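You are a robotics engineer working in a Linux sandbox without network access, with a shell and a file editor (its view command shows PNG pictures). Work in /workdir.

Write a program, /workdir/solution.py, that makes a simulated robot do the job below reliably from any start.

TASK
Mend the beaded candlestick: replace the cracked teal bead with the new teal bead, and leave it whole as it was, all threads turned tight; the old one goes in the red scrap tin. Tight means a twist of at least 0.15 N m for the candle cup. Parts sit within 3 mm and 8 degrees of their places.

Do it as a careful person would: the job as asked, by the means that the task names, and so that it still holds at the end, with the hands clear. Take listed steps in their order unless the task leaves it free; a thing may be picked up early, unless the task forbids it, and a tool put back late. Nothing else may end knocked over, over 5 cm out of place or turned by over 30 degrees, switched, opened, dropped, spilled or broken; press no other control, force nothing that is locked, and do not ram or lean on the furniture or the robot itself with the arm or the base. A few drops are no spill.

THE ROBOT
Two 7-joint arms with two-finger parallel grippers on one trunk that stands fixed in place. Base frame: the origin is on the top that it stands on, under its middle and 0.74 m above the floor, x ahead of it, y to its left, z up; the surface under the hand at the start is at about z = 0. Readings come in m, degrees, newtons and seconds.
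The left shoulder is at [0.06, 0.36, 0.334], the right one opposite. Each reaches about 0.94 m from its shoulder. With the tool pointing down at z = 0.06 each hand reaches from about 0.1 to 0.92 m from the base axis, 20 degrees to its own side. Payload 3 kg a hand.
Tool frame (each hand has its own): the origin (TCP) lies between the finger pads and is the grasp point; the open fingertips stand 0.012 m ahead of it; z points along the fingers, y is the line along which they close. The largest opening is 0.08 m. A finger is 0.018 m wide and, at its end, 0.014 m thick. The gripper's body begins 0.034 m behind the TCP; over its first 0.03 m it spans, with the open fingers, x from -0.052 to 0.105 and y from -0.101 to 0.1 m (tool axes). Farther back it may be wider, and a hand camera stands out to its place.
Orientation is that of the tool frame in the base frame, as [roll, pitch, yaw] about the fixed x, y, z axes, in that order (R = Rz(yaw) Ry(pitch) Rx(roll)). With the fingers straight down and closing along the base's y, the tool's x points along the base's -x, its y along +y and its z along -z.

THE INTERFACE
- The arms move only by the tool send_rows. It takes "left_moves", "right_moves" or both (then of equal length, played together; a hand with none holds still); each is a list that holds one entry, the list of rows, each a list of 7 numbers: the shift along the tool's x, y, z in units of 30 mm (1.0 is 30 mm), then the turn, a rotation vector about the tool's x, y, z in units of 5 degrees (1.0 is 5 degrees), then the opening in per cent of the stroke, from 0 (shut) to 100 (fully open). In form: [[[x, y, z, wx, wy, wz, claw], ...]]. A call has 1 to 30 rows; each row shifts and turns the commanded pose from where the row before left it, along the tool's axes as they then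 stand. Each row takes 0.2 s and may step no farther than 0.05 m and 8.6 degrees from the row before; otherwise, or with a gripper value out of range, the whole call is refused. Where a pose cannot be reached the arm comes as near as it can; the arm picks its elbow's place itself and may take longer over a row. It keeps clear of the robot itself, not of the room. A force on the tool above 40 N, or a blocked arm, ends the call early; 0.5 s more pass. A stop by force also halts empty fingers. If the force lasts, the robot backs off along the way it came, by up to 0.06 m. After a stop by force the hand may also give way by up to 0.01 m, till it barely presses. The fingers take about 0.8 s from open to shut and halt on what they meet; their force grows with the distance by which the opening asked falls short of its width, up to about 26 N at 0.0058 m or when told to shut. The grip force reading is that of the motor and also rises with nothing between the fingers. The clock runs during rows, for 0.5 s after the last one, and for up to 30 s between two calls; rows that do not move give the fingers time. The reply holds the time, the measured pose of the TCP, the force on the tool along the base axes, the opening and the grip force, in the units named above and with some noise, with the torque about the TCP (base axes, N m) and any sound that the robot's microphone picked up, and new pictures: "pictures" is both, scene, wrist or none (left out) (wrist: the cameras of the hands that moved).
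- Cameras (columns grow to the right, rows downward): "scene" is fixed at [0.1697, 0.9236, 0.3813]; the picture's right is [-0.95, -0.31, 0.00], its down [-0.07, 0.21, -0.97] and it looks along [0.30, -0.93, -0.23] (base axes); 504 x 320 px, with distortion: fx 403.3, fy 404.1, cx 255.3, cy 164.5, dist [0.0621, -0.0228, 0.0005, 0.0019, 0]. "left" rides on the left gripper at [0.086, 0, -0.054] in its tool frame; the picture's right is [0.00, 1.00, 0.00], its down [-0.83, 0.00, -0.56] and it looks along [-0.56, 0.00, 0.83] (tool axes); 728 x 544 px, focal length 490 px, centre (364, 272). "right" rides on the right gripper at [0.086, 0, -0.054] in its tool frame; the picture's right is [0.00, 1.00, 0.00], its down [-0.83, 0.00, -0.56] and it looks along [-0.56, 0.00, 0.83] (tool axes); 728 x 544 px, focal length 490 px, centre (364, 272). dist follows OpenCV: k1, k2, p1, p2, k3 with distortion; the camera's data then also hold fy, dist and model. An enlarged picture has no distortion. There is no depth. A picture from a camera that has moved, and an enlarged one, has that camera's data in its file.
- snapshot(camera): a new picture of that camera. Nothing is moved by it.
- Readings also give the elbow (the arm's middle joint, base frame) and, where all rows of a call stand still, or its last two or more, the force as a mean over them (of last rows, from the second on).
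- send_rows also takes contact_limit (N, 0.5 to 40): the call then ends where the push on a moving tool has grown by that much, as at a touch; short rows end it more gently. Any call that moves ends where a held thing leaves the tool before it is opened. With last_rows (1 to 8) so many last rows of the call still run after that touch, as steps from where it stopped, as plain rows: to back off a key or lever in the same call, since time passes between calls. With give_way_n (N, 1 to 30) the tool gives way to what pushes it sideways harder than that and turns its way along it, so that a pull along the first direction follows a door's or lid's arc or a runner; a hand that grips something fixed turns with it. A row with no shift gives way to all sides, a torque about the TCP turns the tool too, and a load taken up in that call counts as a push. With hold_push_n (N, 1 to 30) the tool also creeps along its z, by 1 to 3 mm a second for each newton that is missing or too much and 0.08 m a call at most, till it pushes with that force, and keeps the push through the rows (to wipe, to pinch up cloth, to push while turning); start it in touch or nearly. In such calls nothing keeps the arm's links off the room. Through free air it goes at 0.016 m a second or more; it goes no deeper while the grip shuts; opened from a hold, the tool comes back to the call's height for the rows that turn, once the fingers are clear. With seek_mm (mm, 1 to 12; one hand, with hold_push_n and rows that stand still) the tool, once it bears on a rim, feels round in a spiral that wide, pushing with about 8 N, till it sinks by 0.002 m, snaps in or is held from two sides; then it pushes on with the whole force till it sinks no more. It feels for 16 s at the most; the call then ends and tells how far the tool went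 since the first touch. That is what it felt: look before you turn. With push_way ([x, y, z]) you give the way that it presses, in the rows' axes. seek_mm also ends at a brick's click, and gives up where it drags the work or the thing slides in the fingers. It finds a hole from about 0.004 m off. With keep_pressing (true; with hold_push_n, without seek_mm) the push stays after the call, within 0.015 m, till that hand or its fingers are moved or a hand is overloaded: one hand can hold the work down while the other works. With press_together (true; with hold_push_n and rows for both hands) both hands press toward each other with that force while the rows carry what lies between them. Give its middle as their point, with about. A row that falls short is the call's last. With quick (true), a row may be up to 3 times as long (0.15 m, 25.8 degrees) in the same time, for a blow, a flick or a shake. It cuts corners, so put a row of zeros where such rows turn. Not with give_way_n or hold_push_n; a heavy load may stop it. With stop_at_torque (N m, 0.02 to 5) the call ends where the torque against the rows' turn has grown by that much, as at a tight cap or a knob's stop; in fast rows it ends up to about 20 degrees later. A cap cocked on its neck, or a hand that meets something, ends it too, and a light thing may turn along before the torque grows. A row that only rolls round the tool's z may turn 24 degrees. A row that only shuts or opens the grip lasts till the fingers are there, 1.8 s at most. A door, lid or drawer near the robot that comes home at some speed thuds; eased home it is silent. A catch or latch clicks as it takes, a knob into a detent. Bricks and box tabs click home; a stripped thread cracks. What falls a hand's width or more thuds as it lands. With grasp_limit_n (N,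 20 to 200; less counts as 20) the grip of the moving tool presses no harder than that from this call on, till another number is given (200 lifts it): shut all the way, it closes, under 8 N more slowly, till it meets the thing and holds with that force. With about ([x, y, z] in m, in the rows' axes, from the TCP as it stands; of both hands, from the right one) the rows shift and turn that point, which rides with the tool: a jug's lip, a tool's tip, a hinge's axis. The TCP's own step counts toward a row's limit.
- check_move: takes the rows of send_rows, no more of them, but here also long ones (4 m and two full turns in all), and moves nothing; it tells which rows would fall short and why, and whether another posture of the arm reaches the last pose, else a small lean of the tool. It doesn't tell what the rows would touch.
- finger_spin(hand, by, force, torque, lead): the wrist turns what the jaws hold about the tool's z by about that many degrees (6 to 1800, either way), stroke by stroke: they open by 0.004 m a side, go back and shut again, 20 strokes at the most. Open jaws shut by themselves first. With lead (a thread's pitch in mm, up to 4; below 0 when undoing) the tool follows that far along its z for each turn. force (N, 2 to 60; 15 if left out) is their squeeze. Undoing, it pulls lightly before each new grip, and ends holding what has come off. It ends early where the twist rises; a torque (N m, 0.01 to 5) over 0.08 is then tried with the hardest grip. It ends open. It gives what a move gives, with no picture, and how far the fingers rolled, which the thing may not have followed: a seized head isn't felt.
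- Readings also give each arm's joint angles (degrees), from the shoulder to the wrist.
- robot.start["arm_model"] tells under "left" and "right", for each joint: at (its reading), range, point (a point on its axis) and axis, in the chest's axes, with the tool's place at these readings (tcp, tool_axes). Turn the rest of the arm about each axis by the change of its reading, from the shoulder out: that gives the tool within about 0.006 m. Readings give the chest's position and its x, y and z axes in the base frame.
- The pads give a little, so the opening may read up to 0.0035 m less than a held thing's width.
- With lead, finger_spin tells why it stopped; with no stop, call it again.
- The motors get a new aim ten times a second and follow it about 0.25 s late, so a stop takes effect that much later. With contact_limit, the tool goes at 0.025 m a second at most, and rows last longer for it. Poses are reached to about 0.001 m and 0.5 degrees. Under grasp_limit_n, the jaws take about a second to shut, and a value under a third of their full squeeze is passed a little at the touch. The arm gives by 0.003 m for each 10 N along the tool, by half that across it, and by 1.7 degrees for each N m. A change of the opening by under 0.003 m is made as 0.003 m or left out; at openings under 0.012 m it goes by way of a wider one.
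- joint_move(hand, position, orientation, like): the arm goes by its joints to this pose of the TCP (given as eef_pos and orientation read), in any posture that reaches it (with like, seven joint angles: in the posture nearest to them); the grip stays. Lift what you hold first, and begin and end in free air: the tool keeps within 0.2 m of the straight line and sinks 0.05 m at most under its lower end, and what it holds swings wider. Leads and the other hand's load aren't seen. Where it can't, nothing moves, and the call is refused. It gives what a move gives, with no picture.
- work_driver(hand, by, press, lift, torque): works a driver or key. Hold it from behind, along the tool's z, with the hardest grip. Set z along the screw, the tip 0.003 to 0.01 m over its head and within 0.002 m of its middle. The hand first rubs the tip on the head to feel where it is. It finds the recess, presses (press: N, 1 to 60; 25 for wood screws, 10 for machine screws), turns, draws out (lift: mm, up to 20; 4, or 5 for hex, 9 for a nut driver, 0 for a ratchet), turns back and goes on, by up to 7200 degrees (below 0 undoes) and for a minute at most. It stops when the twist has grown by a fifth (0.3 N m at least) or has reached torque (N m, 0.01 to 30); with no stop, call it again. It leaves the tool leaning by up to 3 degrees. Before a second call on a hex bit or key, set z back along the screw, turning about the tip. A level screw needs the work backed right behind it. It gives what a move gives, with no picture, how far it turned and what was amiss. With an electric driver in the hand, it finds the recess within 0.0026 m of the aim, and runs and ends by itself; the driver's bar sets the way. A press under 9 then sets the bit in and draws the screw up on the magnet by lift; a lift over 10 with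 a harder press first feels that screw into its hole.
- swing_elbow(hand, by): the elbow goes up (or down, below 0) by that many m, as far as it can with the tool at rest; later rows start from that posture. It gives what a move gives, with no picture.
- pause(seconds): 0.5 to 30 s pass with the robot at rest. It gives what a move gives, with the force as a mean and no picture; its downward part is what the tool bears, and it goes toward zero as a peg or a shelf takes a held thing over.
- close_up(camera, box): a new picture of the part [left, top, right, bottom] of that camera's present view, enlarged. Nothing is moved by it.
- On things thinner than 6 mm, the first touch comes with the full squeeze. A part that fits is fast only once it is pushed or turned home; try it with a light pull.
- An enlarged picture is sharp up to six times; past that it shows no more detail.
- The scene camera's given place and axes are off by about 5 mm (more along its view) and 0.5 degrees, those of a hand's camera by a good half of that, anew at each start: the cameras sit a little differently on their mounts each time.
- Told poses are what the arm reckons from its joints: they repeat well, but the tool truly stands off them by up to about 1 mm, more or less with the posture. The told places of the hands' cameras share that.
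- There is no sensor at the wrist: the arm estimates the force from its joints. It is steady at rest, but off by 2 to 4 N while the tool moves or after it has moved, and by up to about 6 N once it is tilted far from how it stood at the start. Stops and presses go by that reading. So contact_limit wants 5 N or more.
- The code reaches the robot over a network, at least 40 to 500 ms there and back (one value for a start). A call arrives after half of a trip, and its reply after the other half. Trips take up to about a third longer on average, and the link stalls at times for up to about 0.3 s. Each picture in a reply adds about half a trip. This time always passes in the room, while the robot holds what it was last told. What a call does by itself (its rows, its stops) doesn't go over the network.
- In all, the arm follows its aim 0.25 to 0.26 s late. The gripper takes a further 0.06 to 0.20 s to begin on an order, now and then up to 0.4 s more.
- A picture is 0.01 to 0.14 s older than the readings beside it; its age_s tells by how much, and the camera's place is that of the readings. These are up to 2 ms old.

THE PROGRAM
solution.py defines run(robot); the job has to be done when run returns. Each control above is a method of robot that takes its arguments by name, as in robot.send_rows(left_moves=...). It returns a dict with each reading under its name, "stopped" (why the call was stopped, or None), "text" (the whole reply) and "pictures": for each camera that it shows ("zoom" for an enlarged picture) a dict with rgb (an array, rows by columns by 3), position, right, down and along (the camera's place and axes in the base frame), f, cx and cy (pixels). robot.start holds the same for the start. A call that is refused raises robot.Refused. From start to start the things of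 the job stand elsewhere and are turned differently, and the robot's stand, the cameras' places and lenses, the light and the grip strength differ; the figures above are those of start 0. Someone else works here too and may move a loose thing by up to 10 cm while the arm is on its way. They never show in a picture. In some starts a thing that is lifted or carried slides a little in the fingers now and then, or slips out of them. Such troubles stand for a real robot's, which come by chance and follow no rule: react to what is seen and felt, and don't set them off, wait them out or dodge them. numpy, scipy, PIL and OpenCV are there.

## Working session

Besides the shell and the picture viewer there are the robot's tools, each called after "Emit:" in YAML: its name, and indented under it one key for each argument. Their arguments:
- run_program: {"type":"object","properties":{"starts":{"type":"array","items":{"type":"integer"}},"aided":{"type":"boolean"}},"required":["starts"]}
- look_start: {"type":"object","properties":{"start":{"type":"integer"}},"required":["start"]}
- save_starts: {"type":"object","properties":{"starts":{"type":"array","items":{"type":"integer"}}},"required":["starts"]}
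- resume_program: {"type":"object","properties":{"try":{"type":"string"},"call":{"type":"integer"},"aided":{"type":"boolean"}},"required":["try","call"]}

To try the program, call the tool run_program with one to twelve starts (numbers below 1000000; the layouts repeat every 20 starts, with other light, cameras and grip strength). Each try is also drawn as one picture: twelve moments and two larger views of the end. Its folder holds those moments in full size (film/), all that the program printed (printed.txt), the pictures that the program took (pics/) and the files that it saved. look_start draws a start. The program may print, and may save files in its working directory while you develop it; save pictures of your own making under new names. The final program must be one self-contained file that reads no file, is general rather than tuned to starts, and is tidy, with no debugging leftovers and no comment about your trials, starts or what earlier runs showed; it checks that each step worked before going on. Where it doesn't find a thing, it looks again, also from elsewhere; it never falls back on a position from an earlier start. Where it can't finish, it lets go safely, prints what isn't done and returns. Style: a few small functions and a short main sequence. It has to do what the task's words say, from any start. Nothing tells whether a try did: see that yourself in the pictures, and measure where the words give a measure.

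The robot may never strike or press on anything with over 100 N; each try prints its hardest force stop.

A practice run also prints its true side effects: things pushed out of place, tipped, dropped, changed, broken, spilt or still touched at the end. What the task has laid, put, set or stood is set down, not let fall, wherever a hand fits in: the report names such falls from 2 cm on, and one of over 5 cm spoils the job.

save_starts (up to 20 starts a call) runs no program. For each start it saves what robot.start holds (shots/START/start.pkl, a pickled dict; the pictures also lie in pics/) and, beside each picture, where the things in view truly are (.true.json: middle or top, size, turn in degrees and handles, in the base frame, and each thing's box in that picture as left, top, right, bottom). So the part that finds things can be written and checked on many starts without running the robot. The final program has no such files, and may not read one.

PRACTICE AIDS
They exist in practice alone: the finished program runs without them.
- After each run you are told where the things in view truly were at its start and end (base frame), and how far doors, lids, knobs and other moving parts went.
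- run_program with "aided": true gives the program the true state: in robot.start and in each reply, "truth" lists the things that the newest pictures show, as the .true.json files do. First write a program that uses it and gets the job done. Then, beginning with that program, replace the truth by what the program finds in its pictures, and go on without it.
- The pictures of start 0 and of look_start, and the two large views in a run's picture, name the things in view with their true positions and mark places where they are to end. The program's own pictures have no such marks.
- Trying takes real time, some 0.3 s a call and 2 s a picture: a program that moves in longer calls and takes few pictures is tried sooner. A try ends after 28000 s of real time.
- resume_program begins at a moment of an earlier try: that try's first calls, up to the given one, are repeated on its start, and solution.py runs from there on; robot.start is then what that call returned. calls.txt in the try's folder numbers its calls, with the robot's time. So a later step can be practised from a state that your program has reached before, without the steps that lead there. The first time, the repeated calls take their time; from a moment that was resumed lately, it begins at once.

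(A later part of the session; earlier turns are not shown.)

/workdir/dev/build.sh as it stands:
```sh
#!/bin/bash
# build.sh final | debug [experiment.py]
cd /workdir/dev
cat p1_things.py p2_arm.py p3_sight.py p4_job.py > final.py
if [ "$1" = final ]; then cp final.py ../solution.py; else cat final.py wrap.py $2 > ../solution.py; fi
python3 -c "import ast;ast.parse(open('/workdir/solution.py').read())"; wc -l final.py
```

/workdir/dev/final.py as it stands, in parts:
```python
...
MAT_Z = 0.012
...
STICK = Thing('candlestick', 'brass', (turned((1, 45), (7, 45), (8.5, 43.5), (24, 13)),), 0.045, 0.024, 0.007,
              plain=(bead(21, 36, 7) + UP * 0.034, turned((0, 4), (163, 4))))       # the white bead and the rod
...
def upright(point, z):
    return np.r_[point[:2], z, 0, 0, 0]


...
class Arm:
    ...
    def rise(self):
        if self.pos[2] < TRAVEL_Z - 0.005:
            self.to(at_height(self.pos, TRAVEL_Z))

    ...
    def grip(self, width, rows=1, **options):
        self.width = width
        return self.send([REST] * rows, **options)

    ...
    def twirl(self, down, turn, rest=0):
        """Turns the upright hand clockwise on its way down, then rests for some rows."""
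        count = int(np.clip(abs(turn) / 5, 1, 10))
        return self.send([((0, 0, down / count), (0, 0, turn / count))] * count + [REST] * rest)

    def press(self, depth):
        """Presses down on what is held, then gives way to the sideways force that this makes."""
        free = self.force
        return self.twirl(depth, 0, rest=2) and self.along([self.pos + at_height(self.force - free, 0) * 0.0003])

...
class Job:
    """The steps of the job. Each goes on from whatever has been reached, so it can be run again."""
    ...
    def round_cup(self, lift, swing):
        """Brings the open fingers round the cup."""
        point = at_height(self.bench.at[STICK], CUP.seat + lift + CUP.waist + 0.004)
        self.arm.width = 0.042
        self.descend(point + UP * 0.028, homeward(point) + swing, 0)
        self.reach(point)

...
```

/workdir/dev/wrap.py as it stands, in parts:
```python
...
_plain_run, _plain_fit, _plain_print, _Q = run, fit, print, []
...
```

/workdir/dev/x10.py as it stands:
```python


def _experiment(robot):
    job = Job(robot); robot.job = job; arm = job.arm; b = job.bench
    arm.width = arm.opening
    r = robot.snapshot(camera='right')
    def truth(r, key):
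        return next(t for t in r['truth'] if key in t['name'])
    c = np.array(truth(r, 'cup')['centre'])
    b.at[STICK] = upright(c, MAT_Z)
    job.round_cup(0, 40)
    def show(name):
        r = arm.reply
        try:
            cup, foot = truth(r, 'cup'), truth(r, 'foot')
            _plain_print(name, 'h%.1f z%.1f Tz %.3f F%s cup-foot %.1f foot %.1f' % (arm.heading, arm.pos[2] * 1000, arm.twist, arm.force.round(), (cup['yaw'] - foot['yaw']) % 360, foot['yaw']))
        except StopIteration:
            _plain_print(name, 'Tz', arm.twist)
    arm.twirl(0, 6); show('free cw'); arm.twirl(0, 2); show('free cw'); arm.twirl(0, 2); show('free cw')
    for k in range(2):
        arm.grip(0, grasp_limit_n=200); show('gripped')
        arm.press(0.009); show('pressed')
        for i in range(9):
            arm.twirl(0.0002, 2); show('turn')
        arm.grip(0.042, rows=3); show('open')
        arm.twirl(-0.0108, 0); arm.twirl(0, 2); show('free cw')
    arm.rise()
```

View /workdir/runs/042_start312/film.png

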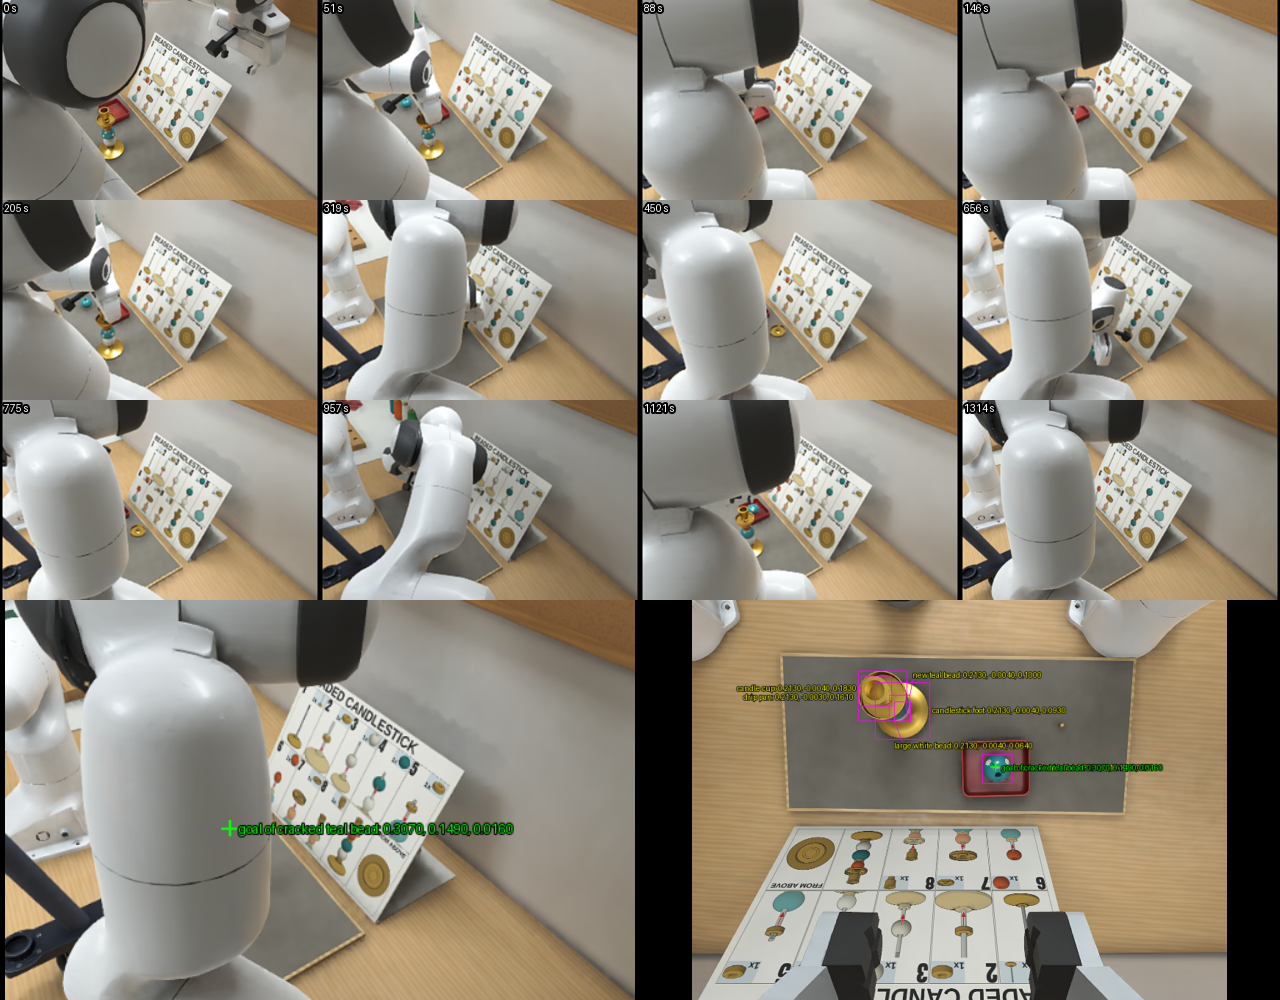

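```bash
cd /workdir; cp solution.py dev/final_tested_041_042.py; md5sum solution.py runs/042_start310/solution.py runs/041_start300/solution.py; cat dev/wrap.py; ls runs | tail -n 50 | tr '\n' ' '; cat runs/*resume*/printed.txt 2>/dev/null | tail -n 40
```

```text
b58efe19dac852fd1a306c0249fab63f  solution.py
b58efe19dac852fd1a306c0249fab63f  runs/042_start310/solution.py
b58efe19dac852fd1a306c0249fab63f  runs/041_start300/solution.py


# ---------------------------------------------------------------- practice only
import pickle as _pickle, re as _re, sys as _sys, traceback as _tb


class _Spy:
    def __init__(s, robot):
        s.robot, s.start, s.Refused = robot, robot.start, robot.Refused
        s.log, s.last, s.out, s.n, s.job = [], {}, open('debug.txt', 'w'), 0, None

    def where(s):
        f, names, part = _sys._getframe(2), [], ''
        while f:
            me = f.f_locals.get('self')
            if isinstance(me, (Job, Eye)) and f.f_code.co_name not in ('do', 'look', 'traced', '_set_down'):
                names.append(f.f_code.co_name)
                if isinstance(me, Job):
                    s.job = me
                if not part and isinstance(f.f_locals.get('part'), Thing):
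                    part = f.f_locals['part'].name
            f = f.f_back
        return '.'.join(names[::-1]) + ' ' + part

    def changes(s, reply):
        txt = []
        for t in reply.get('truth') or []:
            c, n = t.get('centre') or t.get('top'), t['name']
            if 'leaflet' in n or 'white' in n or 'board' in n or (n == 'brass spacer' and abs(c[2] - 0.041) < 0.003):
                continue
            v, o = (tuple(int(round(x * 1000)) for x in c), t.get('tilt'), int(t['yaw'])), s.last.get(n)
            if o is None or v[0] != o[0] or o[1] != v[1] or abs(o[2] - v[2]) > 2:
                txt.append('%s %s t%s y%d' % (n.replace('candlestick ', '').replace('large ', '').replace('candle ', '').replace('drip ', '').replace('brass ', '').replace('red ', '').split()[0], ','.join(map(str, v[0])), v[1], v[2]))
                s.last[n] = v
        return ' | '.join(txt)

    def say(s, *a):
        s.out.write(' '.join(map(str, a)) + '\n'); s.out.flush()

    def __getattr__(s, name):
        def call(**kw):
            tag = s.where()
            r = _inject(s, tag, kw) or getattr(s.robot, name)(**kw)
            s.n += 1
            if name == 'snapshot':
                p = dict(r['pictures'][kw['camera']]); p['png'] = cv2.imencode('.png', p.pop('rgb')[..., ::-1])[1]
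                j = s.job; a = j.arm
                s.log.append(dict(tag=tag, pic=p, pos=a.pos, axes=a.axes, heading=a.heading, tilt=a.tilt, opening=a.opening, time=a.reply['time_s'], truth=r.get('truth'), call=s.n,
                                  mount=j.eye.mount.copy(), grey=j.eye.grey, load=[c[::7] for c in j.eye.load], held=j.held and j.held.name, board=j.bench.board,
                                  at={k.name: v.copy() for k, v in j.bench.at.items()}, stack=[k.name for k in j.bench.stack]))
                s.say('%3d SHOT %d %s ~ %s' % (s.n, len(s.log) - 1, tag, s.changes(r)))
                return r
            side = 'left' if 'left_moves' in kw or kw.get('hand') == 'left' else 'right'
            f = lambda v, k=1: ' '.join(('%.' + str(k) + 'f') % x for x in v)
            t = ' / '.join(l for l in r['text'].split('\n') if l and not l.startswith(('left_', 'right_', 'chest', 'time_s', 'right joints', 'left joints', 'truth')))
            t = _re.sub(r'stops so far: \d+, the hardest at \d+ N( / )?', '', t)
            t = _re.sub(r'stopped in row (\d+) \(right hand\): ', r'STOP\1 ', t).replace('the force on the tool changed by as much as was asked', 'touch')
            t = _re.sub(r'; the commanded pose now lies[^/]*', ' (line)', t).replace('; the commanded pose is now the measured one', ' (meas)')
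            A = Rot.from_euler('xyz', r[side + '_orientation'], degrees=True).as_matrix()
            s.say('%3d t=%.0f %s %s[%s] h%.0f/%.0f F[%s] Tz%.2f op%.1f/%.0f q[%s] %s ~ %s' % (
                s.n, r['time_s'], tag, side[0], f(np.array(r[side + '_eef_pos']) * 1000), np.degrees(np.arctan2(A[0, 1], -A[1, 1])) % 360, np.degrees(np.arcsin(A[2, 0])),
                f(r[side + '_force'], 0), r[side + '_wrist_torque'][2], r[side + '_opening'] * 1000, r[side + '_finger_force'], f(r[side + '_joint angles'], 0), t[:300], s.changes(r)))
            return r
        return call


def _traced(cls, name, show):
    plain = getattr(cls, name)
    def traced(self, *a, **k):
        out = plain(self, *a, **k)
        _SPY.say('    #', name, show(self, out, *a))
        return out
    setattr(cls, name, traced)


_plain_run, _plain_fit, _plain_print, _Q = run, fit, print, []


def fit(*a, **k):
    out = _plain_fit(*a, **k); _Q.append(round(float(out[2]), 2)); return out


def _qs():
    q = _Q[:]; del _Q[:]; return q


def print(*a):
    _plain_print(*a); _SPY.say('    !!', *a)


_traced(Eye, 'find', lambda e, out, view, t: '%s %s %s q%s' % (t.name, out, np.round(e.bench.at[t][:3] * 1000, 1) if t in e.bench.at else None, _qs()))
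_traced(Eye, 'lift_of', lambda e, out, view, t: '%s %s q%s' % (t.name, out if out is None else round(out * 1000, 2), _qs()))
_traced(Eye, 'calibrate', lambda e, out: '%s %s q%s' % (np.round(e.mount[:3] * 1000, 1), e.mount[3:].round(2), _qs()))
_traced(Job, 'stroke', lambda j, out, turn, *a: 'turn %.0f twist %.2f slid %.1f' % (turn, out[0], out[1] * 1000))
_traced(Bench, 'grip_for', lambda b, out, part: '%s lean %s: %s' % (part.name, np.round(lean_of(part, b.at[part])), np.round(np.r_[out[:2], np.ravel(out[2])])))
_traced(Eye, 'inspect', lambda e, out, part, spot: '%s %s %s q%s' % (part.name, out, (np.round(posed(UP * part.height / 2, e.bench.at[part]) * 1000, 1), np.round(lean_of(part, e.bench.at[part]))) if out else np.round(spot * 1000), _qs()))
_DROPS = []
_plain_set_down = Job.set_down


def _set_down(self):
    key = (self.held.name, 'tip')
    if key in _DROPS:
        _DROPS.remove(key)
        t = self.grips[0][1]
        self.grips = [(0, _RNG.choice([60, 60, 50]) if t < 20 else _RNG.choice([-27, -27, 10]))]
        if _RNG.random() < 0.75:
            self.unsure.add(self.held)
        _SPY.say('    !! INJECTED tip', key, t, '->', self.grips, self.held in self.unsure)
    _plain_set_down(self)


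Job.set_down = _set_down


def _inject(s, tag, kw):
    """Opens the fingers in the middle of a carry."""
    j = s.job
    if not (j and j.held and 'hover' in tag and 'right_moves' in kw and len(kw['right_moves'][0]) > 7 and j.arm.pos[2] > 0.2):
        return None
    key = (j.held.name, 'on' if tag.startswith(('thread', 'screw')) else 'off')
    if key not in _DROPS:
        return None
    _DROPS.remove(key)
    rows = kw['right_moves'][0]
    k = _RNG.integers(1, len(rows) - 3)
    rows = [r[:6] + [r[6] if i < k else min(100, r[6] + 30)] for i, r in enumerate(rows[:k + 3])]
    s.robot.send_rows(right_moves=[rows]); s.n += 1
    s.say('    !! INJECTED drop', key, 'row', k)
    r = s.robot.send_rows(right_moves=[[[0] * 6 + [kw['right_moves'][0][0][6]]] * 3])
    r = dict(r); r['text'] += '\nleft the tool'; r['stopped'] = 'injected'
    return r


def run(robot):
    global _SPY
    _SPY = _Spy(robot)
    global _RNG
    _RNG = np.random.default_rng(int(robot.start['pictures']['right']['rgb'].sum()) if 'right' in robot.start['pictures'] else 0)
    if globals().get('_PLAN'):
        _DROPS.extend(_PLAN(_RNG))
    import os; _SPY.say('   # cwd', os.getcwd(), 'drops', _DROPS)
    try:
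        (globals().get('_experiment') or _plain_run)(_SPY)
        _SPY.snapshot(camera='right')
    except Exception:
        _SPY.say(_tb.format_exc()); raise
    finally:
        _pickle.dump(_SPY.log, open('log.pkl', 'wb'))
036_start116 036_start119 036_start14 037_start106 038_start200 038_start201 038_start202 038_start203 038_start204 038_start205 038_start206 038_start207 038_start208 038_start209 039_start200 039_start201 039_start206 039_start207 040_start201 040_start206 040_start210 040_start211 040_start212 040_start213 040_start214 040_start215 040_start216 040_start217 040_start218 040_start219 041_start300 041_start301 041_start302 041_start303 041_start304 041_start305 041_start306 041_start307 041_start308 041_start309 042_start310 042_start311 042_start312 042_start313 042_start314 042_start315 042_start316 042_start317 042_start318 042_start319 
```

```bash
cd /workdir/dev; ./build.sh debug x10.py; cat ../runs/037_start106/printed.txt; for i in 0 1 2 3 4 5 6 7 8 9; do tail -n 1 ../runs/042_start31$i/calls.txt; done
```

```text
1115 final.py
521 1004.8 s send_rows
495 956.2 s send_rows
607 1314.0 s send_rows
562 1112.4 s send_rows
545 1104.9 s send_rows
527 1090.5 s send_rows
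559 1267.1 s send_rows
774 1609.3 s send_rows
559 1218.8 s send_rows
505 1011.6 s send_rows
```

Emit:
resume_program:
  try: "042_start317"
  call: 774
  aided: true

```text
start 317: the program ran to its end; ended at 1656 s after 41 calls; force stops 0; side effects: none; picture: runs/043_start317/film.png
truly, at the start (base frame, m): candlestick foot middle [0.323, 0.127, 0.093], turned -100.0 degrees; brass spacer middle [0.323, 0.127, 0.041], turned -100.0 degrees; large white bead middle [0.323, 0.127, 0.064], turned -100.0 degrees; new teal bead middle [0.231, 0.221, 0.03], turned -88.0 degrees; brass spacer middle [0.323, 0.127, 0.123], turned -100.0 degrees; large orange bead middle [0.323, 0.127, 0.142], turned -100.0 degrees; drip pan middle [0.323, 0.127, 0.161], turned -100.0 degrees; candle cup middle [0.323, 0.127, 0.183], turned -100.0 degrees; cracked teal bead middle [0.323, 0.127, 0.1], turned -100.0 degrees; scrap tin top [0.281, -0.031, 0.016], turned 145.0 degrees; candlestick leaflet middle [0.526, 0.074, 0.133], turned -88.0 degrees; red scrap tin middle [0.281, -0.031, 0.026], turned 145.0 degrees
truly, at the end (base frame, m): candlestick foot middle [0.323, 0.128, 0.093], turned -107.0 degrees; brass spacer middle [0.323, 0.128, 0.041], turned -108.0 degrees; large white bead middle [0.323, 0.128, 0.064], turned -108.0 degrees; new teal bead middle [0.323, 0.128, 0.1], turned -50.0 degrees; brass spacer middle [0.323, 0.128, 0.123], turned -107.0 degrees; large orange bead middle [0.323, 0.128, 0.142], turned -108.0 degrees; drip pan middle [0.323, 0.128, 0.161], turned -105.0 degrees; candle cup middle [0.323, 0.128, 0.183], turned -46.0 degrees; cracked teal bead middle [0.28, -0.029, 0.037], turned -138.0 degrees; scrap tin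 top [0.281, -0.03, 0.016], turned 145.0 degrees; repair board middle [0.258, 0.053, 0.012], turned -88.0 degrees; candlestick leaflet middle [0.526, 0.074, 0.133], turned -88.0 degrees; red scrap tin middle [0.281, -0.03, 0.026], turned 145.0 degrees
free cw h275.6 z191.7 Tz -0.030 F[1. 0. 1.] cup-foot 84.0 foot -106.0
free cw h273.7 z191.8 Tz -0.060 F[-0. -0.  1.] cup-foot 84.0 foot -106.0
free cw h271.8 z191.7 Tz -0.040 F[0. 0. 1.] cup-foot 84.0 foot -106.0
gripped h271.4 z191.7 Tz -0.120 F[-0.  0.  1.] cup-foot 84.0 foot -106.0
pressed h271.4 z191.6 Tz -0.120 F[-1.  2. 18.] cup-foot 85.0 foot -106.0
turn h270.2 z191.3 Tz -0.040 F[ 1.  0. 18.] cup-foot 84.0 foot -106.0
turn h267.9 z190.9 Tz -0.110 F[-0.  2. 17.] cup-foot 84.0 foot -106.0
turn h265.8 z190.7 Tz -0.110 F[-0.  2. 18.] cup-foot 84.0 foot -106.0
turn h263.8 z190.4 Tz 0.020 F[-1.  2. 17.] cup-foot 84.0 foot -106.0
turn h262.4 z190.3 Tz 0.160 F[-1.  2. 15.] cup-foot 83.0 foot -106.0
turn h260.2 z190.3 Tz 0.130 F[-2.  2. 17.] cup-foot 81.0 foot -106.0
turn h258.3 z190.2 Tz 0.210 F[-1.  1. 17.] cup-foot 80.0 foot -106.0
turn h256.2 z190.2 Tz 0.190 F[-1. -1. 18.] cup-foot 78.0 foot -106.0
turn h254.2 z190.2 Tz 0.340 F[-0. -2. 18.] cup-foot 76.0 foot -106.0
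open h254.2 z190.2 Tz 0.020 F[0. 0. 1.] cup-foot 76.0 foot -106.0
free cw h251.8 z191.7 Tz -0.130 F[1. 0. 0.] cup-foot 76.0 foot -106.0
gripped h251.7 z191.8 Tz -0.180 F[1. 0. 0.] cup-foot 76.0 foot -106.0
pressed h251.9 z191.7 Tz -0.100 F[ 0. -2. 18.] cup-foot 76.0 foot -106.0
turn h250.5 z191.6 Tz 0.270 F[-1.  0. 17.] cup-foot 74.0 foot -106.0
turn h248.5 z191.6 Tz 0.200 F[-2.  1. 17.] cup-foot 72.0 foot -106.0
turn h246.5 z191.6 Tz 0.250 F[-1.  1. 18.] cup-foot 70.0 foot -106.0
turn h244.5 z191.6 Tz 0.300 F[-2.  0. 18.] cup-foot 68.0 foot -106.0
turn h242.5 z191.6 Tz 0.300 F[-2. -1. 20.] cup-foot 66.0 foot -106.0
turn h240.5 z191.5 Tz 0.330 F[-1. -1. 21.] cup-foot 66.0 foot -107.0
turn h238.3 z191.4 Tz 0.410 F[-0. -0. 20.] cup-foot 64.0 foot -107.0
turn h236.4 z191.3 Tz 0.410 F[-0. -1. 20.] cup-foot 62.0 foot -107.0
turn h234.7 z191.0 Tz 0.410 F[-0. -1. 20.] cup-foot 61.0 foot -107.0
open h234.6 z191.0 Tz -0.070 F[ 1. -0.  1.] cup-foot 61.0 foot -107.0
free cw h231.7 z191.7 Tz -0.080 F[0. 0. 2.] cup-foot 61.0 foot -107.0
```

```bash
cd /workdir/dev; cat > x11.py <<'EOF'


def _experiment(robot):
    job = Job(robot); robot.job = job; arm = job.arm; b = job.bench
    arm.width = arm.opening
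    r = robot.snapshot(camera='right')
    def truth(r, key):
        return next(t for t in r['truth'] if key in t['name'])
    c = np.array(truth(r, 'cup')['centre'])
    b.at[STICK] = upright(c, MAT_Z)
    job.round_cup(0, 40)
    def angle():
        r = arm.reply
        return (truth(r, 'cup')['yaw'] - truth(r, 'foot')['yaw']) % 360
    first, base, data = angle(), [], []
    def free():
        for _ in range(5):
            arm.twirl(0, 2); base.append(arm.twist)
    arm.twirl(0, 4); free()
    for k in range(2):
        arm.grip(0, grasp_limit_n=200)
        arm.press(0.009)
        for i in range(9):
            before = angle()
            arm.twirl(0.0002, 2)
            data.append(((first - angle() + 180) % 360 - 180, (before - angle() + 180) % 360 - 180, arm.twist))
        arm.grip(0.042, rows=3)
        arm.twirl(-0.0108, 0); free()
    arm.rise()
    data = np.array(data); data[:, 2] -= np.mean(base)
    _plain_print('base %.2f +- %.2f;' % (np.mean(base), np.std(base)), ' '.join('%d:%.2f' % (a, t) for a, _, t in data))
    moving = data[(data[:, 1] >= 1) & (data[:, 0] >= 1)]
    if len(moving) > 3:
        _plain_print('twist at which the cup goes on: %.2f (slope %.3f per degree)' % tuple(np.polyfit(moving[:, 0], moving[:, 2], 1)[::-1]))
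    else:
        _plain_print('the cup did not go on; highest twist %.2f' % data[:, 2].max())
EOF
./build.sh debug x11.py
```

```text
1115 final.py
```

Emit:
resume_program:
  try: "042_start310"
  call: 521
  aided: true

```text
start 310: the program ran to its end; ended at 1059 s after 52 calls; force stops 0; side effects: none; picture: runs/044_start310/film.png
truly, at the start (base frame, m): candlestick foot middle [0.354, 0.244, 0.093], turned -55.0 degrees; brass spacer middle [0.354, 0.244, 0.041], turned -55.0 degrees; large white bead middle [0.354, 0.244, 0.064], turned -55.0 degrees; new teal bead middle [0.274, 0.292, 0.03], turned -88.0 degrees; brass spacer middle [0.354, 0.244, 0.123], turned -55.0 degrees; large orange bead middle [0.354, 0.244, 0.142], turned -55.0 degrees; drip pan middle [0.354, 0.244, 0.161], turned -55.0 degrees; candle cup middle [0.354, 0.244, 0.183], turned -55.0 degrees; cracked teal bead middle [0.354, 0.244, 0.1], turned -55.0 degrees; scrap tin top [0.271, 0.065, 0.016], turned 111.0 degrees; candlestick leaflet middle [0.571, 0.207, 0.133], turned -92.0 degrees; red scrap tin middle [0.271, 0.065, 0.026], turned 111.0 degrees; repair board middle [0.299, 0.123, 0.012], turned -88.0 degrees
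truly, at the end (base frame, m): candlestick foot middle [0.354, 0.242, 0.093], turned -63.0 degrees; brass spacer middle [0.354, 0.242, 0.041], turned -64.0 degrees; large white bead middle [0.354, 0.242, 0.064], turned -65.0 degrees; new teal bead middle [0.355, 0.242, 0.1], turned -2.0 degrees; brass spacer middle [0.354, 0.242, 0.123], turned -126.0 degrees; large orange bead middle [0.355, 0.242, 0.142], turned -65.0 degrees; drip pan middle [0.355, 0.242, 0.161], turned -67.0 degrees; candle cup middle [0.354, 0.242, 0.183], turned 176.0 degrees; cracked teal bead middle [0.272, 0.068, 0.037], turned 26.0 degrees; scrap tin top [0.271, 0.065, 0.016], turned 111.0 degrees; candlestick leaflet middle [0.571, 0.207, 0.133], turned -92.0 degrees; repair board middle [0.3, 0.123, 0.012], turned -88.0 degrees; red scrap tin middle [0.271, 0.065, 0.026], turned 111.0 degrees
base -0.05 +- 0.04; 0:0.14 0:0.14 0:0.09 0:0.10 0:0.03 0:-0.04 1:0.16 2:0.23 3:0.28 4:0.31 4:0.30 5:0.22 5:0.22 5:0.16 5:0.13 5:0.03 6:-0.02 6:-0.19
twist at which the cup goes on: 0.29 (slope -0.026 per degree)
```

Emit:
resume_program:
  try: "042_start311"
  call: 495
  aided: true

```text
start 311: the program ran to its end; ended at 1014 s after 52 calls; force stops 0; side effects: none; picture: runs/045_start311/film.png
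truly, at the start (base frame, m): candlestick foot middle [0.315, 0.112, 0.093], turned -71.0 degrees; brass spacer middle [0.315, 0.112, 0.041], turned -71.0 degrees; large white bead middle [0.315, 0.112, 0.064], turned -71.0 degrees; new teal bead middle [0.317, 0.267, 0.03], turned -89.0 degrees; brass spacer middle [0.315, 0.112, 0.123], turned -71.0 degrees; large orange bead middle [0.315, 0.112, 0.142], turned -71.0 degrees; drip pan middle [0.315, 0.112, 0.161], turned -71.0 degrees; candle cup middle [0.315, 0.112, 0.183], turned -71.0 degrees; cracked teal bead middle [0.315, 0.112, 0.1], turned -71.0 degrees; candlestick leaflet middle [0.611, 0.072, 0.133], turned -91.0 degrees; red scrap tin middle [0.386, -0.111, 0.026], turned -89.0 degrees; repair board middle [0.341, 0.098, 0.012], turned -89.0 degrees
truly, at the end (base frame, m): candlestick foot middle [0.313, 0.119, 0.093], turned -88.0 degrees; brass spacer middle [0.313, 0.119, 0.041], turned -89.0 degrees; large white bead middle [0.313, 0.119, 0.064], turned -89.0 degrees; new teal bead middle [0.313, 0.118, 0.1], turned -24.0 degrees; brass spacer middle [0.313, 0.118, 0.123], turned -89.0 degrees; large orange bead middle [0.313, 0.118, 0.142], turned -44.0 degrees; drip pan middle [0.313, 0.118, 0.161], turned -90.0 degrees; candle cup middle [0.313, 0.119, 0.183], turned 135.0 degrees; cracked teal bead middle [0.386, -0.109, 0.037], turned -140.0 degrees; repair board middle [0.342, 0.098, 0.012], turned -89.0 degrees; red scrap tin middle [0.386, -0.111, 0.026], turned -89.0 degrees; candlestick leaflet middle [0.611, 0.072, 0.133], turned -91.0 degrees
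base 0.10 +- 0.06; 0:0.18 1:0.06 1:-0.03 1:0.04 1:0.07 2:0.45 4:0.37 5:0.41 6:0.41 8:0.27 10:0.21 10:0.33 12:0.34 14:0.32 14:0.30 15:0.38 15:0.32 16:0.25
twist at which the cup goes on: 0.31 (slope 0.000 per degree)
```

Emit:
resume_program:
  try: "042_start312"
  call: 607
  aided: true

```text
start 312: the program ran to its end; ended at 1379 s after 52 calls; force stops 0; side effects: none; picture: runs/046_start312/film.png
truly, at the start (base frame, m): candlestick foot middle [0.215, -0.008, 0.093], turned -93.0 degrees; brass spacer middle [0.215, -0.008, 0.041], turned -93.0 degrees; large white bead middle [0.215, -0.008, 0.064], turned -93.0 degrees; brass spacer middle [0.215, -0.008, 0.123], turned -93.0 degrees; large orange bead middle [0.215, -0.008, 0.142], turned -93.0 degrees; drip pan middle [0.215, -0.008, 0.161], turned -93.0 degrees; candle cup middle [0.215, -0.008, 0.183], turned -93.0 degrees; cracked teal bead middle [0.215, -0.008, 0.1], turned -93.0 degrees; scrap tin top [0.307, 0.148, 0.016], turned 91.0 degrees; candlestick leaflet middle [0.503, 0.015, 0.133], turned -90.0 degrees; red scrap tin middle [0.307, 0.148, 0.026], turned 91.0 degrees
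truly, at the end (base frame, m): candlestick foot middle [0.213, -0.003, 0.093], turned -99.0 degrees; brass spacer middle [0.214, -0.003, 0.041], turned -100.0 degrees; large white bead middle [0.214, -0.003, 0.064], turned -100.0 degrees; new teal bead middle [0.213, -0.003, 0.1], turned -51.0 degrees; brass spacer middle [0.213, -0.003, 0.123], turned -100.0 degrees; large orange bead middle [0.213, -0.002, 0.142], turned -118.0 degrees; drip pan middle [0.213, -0.002, 0.161], turned -65.0 degrees; candle cup middle [0.213, -0.003, 0.183], turned 122.0 degrees; cracked teal bead middle [0.307, 0.151, 0.037], turned 44.0 degrees; scrap tin top [0.307, 0.149, 0.016], turned 91.0 degrees; repair board middle [0.254, 0.087, 0.012], turned -91.0 degrees; red scrap tin middle [0.307, 0.149, 0.026], turned 91.0 degrees; candlestick leaflet middle [0.503, 0.015, 0.133], turned -90.0 degrees
base 0.15 +- 0.04; 2:0.22 4:0.33 5:0.26 7:0.22 10:0.25 11:0.27 14:0.26 14:0.49 16:0.25 17:0.26 17:0.15 18:0.16 18:0.18 18:0.27 18:0.21 18:0.00 18:0.14 19:0.40
twist at which the cup goes on: 0.25 (slope 0.001 per degree)
```

```bash
cd /workdir; tail -n 1 runs/040_start217/calls.txt runs/040_start215/calls.txt; grep "# stroke turn 25" runs/040_start217/debug.txt | tail -n 12
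```

```text
==> runs/040_start217/calls.txt <==
658 1351.7 s snapshot

==> runs/040_start215/calls.txt <==
528 1026.7 s snapshot
    # stroke turn 25 twist 0.05 slid 0.4
    # stroke turn 25 twist -0.02 slid 0.3
    # stroke turn 25 twist 0.03 slid 0.5
    # stroke turn 25 twist 0.12 slid 0.5
    # stroke turn 25 twist 0.07 slid 2.8
    # stroke turn 25 twist 0.13 slid 0.4
    # stroke turn 25 twist 0.16 slid 4.5
    # stroke turn 25 twist 0.16 slid 4.3
```

Emit:
resume_program:
  try: "042_start313"
  call: 562
  aided: true

```text
start 313: the program ran to its end; ended at 1168 s after 52 calls; force stops 0; side effects: none; picture: runs/047_start313/film.png
truly, at the start (base frame, m): candlestick foot middle [0.362, 0.13, 0.093], turned -123.0 degrees; brass spacer middle [0.362, 0.13, 0.041], turned -123.0 degrees; large white bead middle [0.362, 0.13, 0.064], turned -123.0 degrees; new teal bead middle [0.316, 0.22, 0.03], turned -91.0 degrees; brass spacer middle [0.362, 0.13, 0.123], turned -123.0 degrees; large orange bead middle [0.362, 0.13, 0.142], turned -123.0 degrees; drip pan middle [0.362, 0.13, 0.161], turned -123.0 degrees; candle cup middle [0.362, 0.13, 0.183], turned -123.0 degrees; cracked teal bead middle [0.362, 0.13, 0.1], turned -123.0 degrees; scrap tin top [0.369, -0.161, 0.016], turned -91.0 degrees; candlestick leaflet middle [0.607, 0.081, 0.133], turned -86.0 degrees; red scrap tin middle [0.369, -0.161, 0.026], turned -91.0 degrees
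truly, at the end (base frame, m): candlestick foot middle [0.367, 0.129, 0.093], turned -131.0 degrees; brass spacer middle [0.367, 0.129, 0.041], turned -132.0 degrees; large white bead middle [0.367, 0.129, 0.064], turned -132.0 degrees; new teal bead middle [0.368, 0.129, 0.1], turned 145.0 degrees; brass spacer middle [0.368, 0.129, 0.123], turned -132.0 degrees; large orange bead middle [0.368, 0.129, 0.142], turned -133.0 degrees; drip pan middle [0.367, 0.129, 0.161], turned 137.0 degrees; candle cup middle [0.367, 0.129, 0.183], turned 65.0 degrees; cracked teal bead middle [0.371, -0.162, 0.037], turned 143.0 degrees; scrap tin top [0.369, -0.161, 0.016], turned -91.0 degrees; repair board middle [0.333, 0.05, 0.012], turned -91.0 degrees; candlestick leaflet middle [0.607, 0.081, 0.133], turned -86.0 degrees; red scrap tin middle [0.369, -0.161, 0.026], turned -91.0 degrees
base -0.10 +- 0.12; 1:0.20 2:0.17 2:0.23 2:0.20 2:0.16 2:-0.01 3:0.13 3:0.20 3:0.17 4:0.48 6:0.46 8:0.38 10:0.37 11:0.32 13:0.27 15:0.24 16:0.39 17:0.22
twist at which the cup goes on: 0.28 (slope 0.003 per degree)
```

Emit:
resume_program:
  try: "042_start314"
  call: 545
  aided: true

```text
start 314: the program ran to its end; ended at 1166 s after 52 calls; force stops 0; side effects: none; picture: runs/048_start314/film.png
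truly, at the start (base frame, m): candlestick foot middle [0.156, 0.1, 0.093], turned -119.0 degrees; brass spacer middle [0.156, 0.1, 0.041], turned -119.0 degrees; large white bead middle [0.156, 0.1, 0.064], turned -119.0 degrees; new teal bead middle [0.188, 0.174, 0.03], turned -91.0 degrees; brass spacer middle [0.156, 0.1, 0.123], turned -119.0 degrees; large orange bead middle [0.156, 0.1, 0.142], turned -119.0 degrees; drip pan middle [0.156, 0.1, 0.161], turned -119.0 degrees; candle cup middle [0.156, 0.1, 0.183], turned -119.0 degrees; cracked teal bead middle [0.156, 0.1, 0.1], turned -119.0 degrees; scrap tin top [0.271, -0.072, 0.016], turned 13.0 degrees; candlestick leaflet middle [0.477, 0.061, 0.133], turned -89.0 degrees; red scrap tin middle [0.271, -0.072, 0.026], turned 13.0 degrees
truly, at the end (base frame, m): candlestick foot middle [0.158, 0.103, 0.093], turned -129.0 degrees; brass spacer middle [0.159, 0.103, 0.041], turned -130.0 degrees; large white bead middle [0.159, 0.103, 0.064], turned -130.0 degrees; new teal bead middle [0.158, 0.103, 0.1], turned -116.0 degrees; brass spacer middle [0.158, 0.103, 0.123], turned -129.0 degrees; large orange bead middle [0.159, 0.103, 0.142], turned 121.0 degrees; drip pan middle [0.159, 0.104, 0.161], turned -130.0 degrees; candle cup middle [0.158, 0.103, 0.183], turned 101.0 degrees; cracked teal bead middle [0.273, -0.071, 0.037], turned -31.0 degrees; scrap tin top [0.271, -0.071, 0.016], turned 13.0 degrees; repair board middle [0.206, 0.005, 0.012], turned -91.0 degrees; red scrap tin middle [0.271, -0.071, 0.026], turned 13.0 degrees; candlestick leaflet middle [0.477, 0.061, 0.133], turned -89.0 degrees
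base -0.09 +- 0.04; 0:0.03 0:0.18 0:0.19 1:0.37 3:0.36 4:0.37 6:0.34 8:0.23 10:0.34 10:0.12 10:0.28 11:0.28 11:0.19 11:0.12 11:0.13 11:0.11 11:0.02 11:-0.07
twist at which the cup goes on: 0.38 (slope -0.009 per degree)
```

Emit:
resume_program:
  try: "042_start315"
  call: 527
  aided: true

```text
start 315: the program ran to its end; ended at 1154 s after 52 calls; force stops 0; side effects: none; picture: runs/049_start315/film.png
truly, at the start (base frame, m): candlestick foot middle [0.333, 0.136, 0.093], turned -120.0 degrees; brass spacer middle [0.333, 0.136, 0.041], turned -120.0 degrees; large white bead middle [0.333, 0.136, 0.064], turned -120.0 degrees; new teal bead middle [0.32, 0.262, 0.03], turned -92.0 degrees; brass spacer middle [0.333, 0.136, 0.123], turned -120.0 degrees; large orange bead middle [0.333, 0.136, 0.142], turned -120.0 degrees; drip pan middle [0.333, 0.136, 0.161], turned -120.0 degrees; candle cup middle [0.333, 0.136, 0.183], turned -120.0 degrees; cracked teal bead middle [0.333, 0.136, 0.1], turned -120.0 degrees; scrap tin top [0.368, -0.12, 0.016], turned -92.0 degrees; candlestick leaflet middle [0.598, -0.065, 0.133], turned -89.0 degrees; red scrap tin middle [0.368, -0.12, 0.026], turned -92.0 degrees; repair board middle [0.334, 0.091, 0.012], turned -92.0 degrees
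truly, at the end (base frame, m): candlestick foot middle [0.337, 0.136, 0.093], turned -129.0 degrees; brass spacer middle [0.337, 0.136, 0.041], turned -130.0 degrees; large white bead middle [0.337, 0.136, 0.064], turned -130.0 degrees; new teal bead middle [0.338, 0.136, 0.1], turned -79.0 degrees; brass spacer middle [0.338, 0.137, 0.123], turned -129.0 degrees; large orange bead middle [0.338, 0.136, 0.142], turned -146.0 degrees; drip pan middle [0.338, 0.136, 0.161], turned -130.0 degrees; candle cup middle [0.337, 0.136, 0.183], turned 65.0 degrees; cracked teal bead middle [0.37, -0.12, 0.037], turned 161.0 degrees; scrap tin top [0.369, -0.119, 0.016], turned -92.0 degrees; repair board middle [0.335, 0.092, 0.012], turned -92.0 degrees; red scrap tin middle [0.369, -0.119, 0.026], turned -92.0 degrees; candlestick leaflet middle [0.598, -0.065, 0.133], turned -89.0 degrees
base -0.12 +- 0.09; 0:0.20 0:0.26 1:0.32 1:0.31 1:0.38 1:0.19 2:0.26 2:0.27 2:0.10 2:0.30 3:0.39 5:0.45 6:0.30 7:0.29 7:0.31 8:0.38 7:0.35 8:0.36
twist at which the cup goes on: 0.32 (slope 0.005 per degree)
```

Emit:
resume_program:
  try: "042_start316"
  call: 559
  aided: true

```text
start 316: the program ran to its end; ended at 1338 s after 52 calls; force stops 0; side effects: none; picture: runs/050_start316/film.png
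truly, at the start (base frame, m): candlestick foot middle [0.285, 0.174, 0.093], turned -105.0 degrees; brass spacer middle [0.285, 0.174, 0.041], turned -105.0 degrees; large white bead middle [0.285, 0.174, 0.064], turned -105.0 degrees; new teal bead middle [0.33, 0.262, 0.03], turned -98.0 degrees; brass spacer middle [0.285, 0.174, 0.123], turned -105.0 degrees; large orange bead middle [0.285, 0.174, 0.142], turned -105.0 degrees; drip pan middle [0.285, 0.174, 0.161], turned -105.0 degrees; candle cup middle [0.285, 0.174, 0.183], turned -105.0 degrees; cracked teal bead middle [0.285, 0.174, 0.1], turned -105.0 degrees; scrap tin top [0.334, -0.123, 0.016], turned -98.0 degrees; candlestick leaflet middle [0.626, 0.024, 0.133], turned -90.0 degrees
truly, at the end (base frame, m): candlestick foot middle [0.291, 0.174, 0.093], turned -103.0 degrees; brass spacer middle [0.291, 0.174, 0.041], turned -104.0 degrees; large white bead middle [0.291, 0.174, 0.064], turned -104.0 degrees; new teal bead middle [0.292, 0.174, 0.1], turned 46.0 degrees; brass spacer middle [0.292, 0.174, 0.123], turned -104.0 degrees; large orange bead middle [0.292, 0.174, 0.142], turned -105.0 degrees; drip pan middle [0.292, 0.174, 0.161], turned -132.0 degrees; candle cup middle [0.291, 0.174, 0.183], turned 107.0 degrees; cracked teal bead middle [0.335, -0.125, 0.037], turned -140.0 degrees; scrap tin top [0.335, -0.122, 0.016], turned -98.0 degrees; repair board middle [0.326, 0.091, 0.012], turned -98.0 degrees; red scrap tin middle [0.335, -0.122, 0.026], turned -98.0 degrees; candlestick leaflet middle [0.626, 0.024, 0.133], turned -90.0 degrees
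base 0.00 +- 0.06; 0:0.07 1:0.19 1:0.19 3:0.21 5:0.23 7:0.30 9:0.40 11:0.42 13:0.32 14:0.31 16:0.29 18:0.30 20:0.32 21:0.31 22:0.34 24:0.34 25:0.35 25:0.42
twist at which the cup goes on: 0.25 (slope 0.004 per degree)
```

Emit:
resume_program:
  try: "042_start318"
  call: 559
  aided: true

```text
start 318: the program ran to its end; ended at 1287 s after 52 calls; force stops 0; side effects: none; picture: runs/051_start318/film.png
truly, at the start (base frame, m): candlestick foot middle [0.286, 0.08, 0.093], turned -78.0 degrees; brass spacer middle [0.286, 0.08, 0.041], turned -78.0 degrees; large white bead middle [0.286, 0.08, 0.064], turned -78.0 degrees; new teal bead middle [0.284, 0.319, 0.03], turned -95.0 degrees; brass spacer middle [0.286, 0.08, 0.123], turned -78.0 degrees; large orange bead middle [0.286, 0.08, 0.142], turned -78.0 degrees; drip pan middle [0.286, 0.08, 0.161], turned -78.0 degrees; candle cup middle [0.286, 0.08, 0.183], turned -78.0 degrees; cracked teal bead middle [0.286, 0.08, 0.1], turned -78.0 degrees; candlestick leaflet middle [0.564, 0.125, 0.133], turned -89.0 degrees
truly, at the end (base frame, m): candlestick foot middle [0.289, 0.081, 0.093], turned -83.0 degrees; brass spacer middle [0.289, 0.081, 0.041], turned -83.0 degrees; large white bead middle [0.289, 0.081, 0.064], turned -83.0 degrees; new teal bead middle [0.29, 0.081, 0.1], turned 9.0 degrees; brass spacer middle [0.29, 0.08, 0.123], turned -84.0 degrees; large orange bead middle [0.289, 0.08, 0.142], turned 56.0 degrees; drip pan middle [0.289, 0.08, 0.161], turned -96.0 degrees; candle cup middle [0.289, 0.081, 0.183], turned 35.0 degrees; cracked teal bead middle [0.314, -0.062, 0.037], turned -152.0 degrees; scrap tin top [0.314, -0.064, 0.016],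 turned -95.0 degrees; repair board middle [0.291, 0.148, 0.012], turned -95.0 degrees; red scrap tin middle [0.314, -0.064, 0.026], turned -95.0 degrees; candlestick leaflet middle [0.564, 0.125, 0.133], turned -89.0 degrees
base -0.13 +- 0.07; 1:0.25 3:0.38 4:0.33 4:0.28 5:0.23 5:0.26 5:0.22 5:0.18 5:0.10 5:0.05 5:0.05 5:0.36 6:0.40 7:0.45 8:0.32 9:0.36 9:0.36 8:0.43
twist at which the cup goes on: 0.32 (slope 0.005 per degree)
```

Emit:
resume_program:
  try: "042_start319"
  call: 505
  aided: true

```text
start 319: the program ran to its end; ended at 1069 s after 52 calls; force stops 0; side effects: none; picture: runs/052_start319/film.png
truly, at the start (base frame, m): candlestick foot middle [0.278, 0.194, 0.093], turned -124.0 degrees; brass spacer middle [0.278, 0.194, 0.041], turned -124.0 degrees; large white bead middle [0.278, 0.194, 0.064], turned -124.0 degrees; new teal bead middle [0.271, 0.304, 0.03], turned -93.0 degrees; brass spacer middle [0.278, 0.194, 0.123], turned -124.0 degrees; large orange bead middle [0.278, 0.194, 0.142], turned -124.0 degrees; drip pan middle [0.278, 0.194, 0.161], turned -124.0 degrees; candle cup middle [0.278, 0.194, 0.183], turned -124.0 degrees; cracked teal bead middle [0.278, 0.194, 0.1], turned -124.0 degrees; candlestick leaflet middle [0.565, 0.119, 0.133], turned -92.0 degrees; repair board middle [0.282, 0.133, 0.012], turned -93.0 degrees; red scrap tin middle [0.312, -0.079, 0.026], turned -93.0 degrees
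truly, at the end (base frame, m): candlestick foot middle [0.277, 0.193, 0.093], turned -131.0 degrees; brass spacer middle [0.277, 0.193, 0.041], turned -131.0 degrees; large white bead middle [0.277, 0.193, 0.064], turned -131.0 degrees; new teal bead middle [0.278, 0.193, 0.1], turned 177.0 degrees; brass spacer middle [0.277, 0.193, 0.123], turned -135.0 degrees; large orange bead middle [0.277, 0.192, 0.142], turned -135.0 degrees; drip pan middle [0.277, 0.192, 0.161], turned -136.0 degrees; candle cup middle [0.277, 0.193, 0.183], turned 140.0 degrees; cracked teal bead middle [0.313, -0.08, 0.037], turned -144.0 degrees; scrap tin top [0.312, -0.079, 0.016], turned -93.0 degrees; repair board middle [0.283, 0.133, 0.012], turned -93.0 degrees; candlestick leaflet middle [0.565, 0.119, 0.133], turned -92.0 degrees; red scrap tin middle [0.312, -0.079, 0.026], turned -93.0 degrees
base 0.08 +- 0.08; 0:0.22 0:0.15 0:0.08 0:-0.00 1:0.14 3:0.19 5:0.19 6:0.23 9:0.20 9:0.32 11:0.21 13:0.20 13:0.30 14:0.21 16:0.22 17:0.27 18:0.24 17:0.27
twist at which the cup goes on: 0.16 (slope 0.004 per degree)
```

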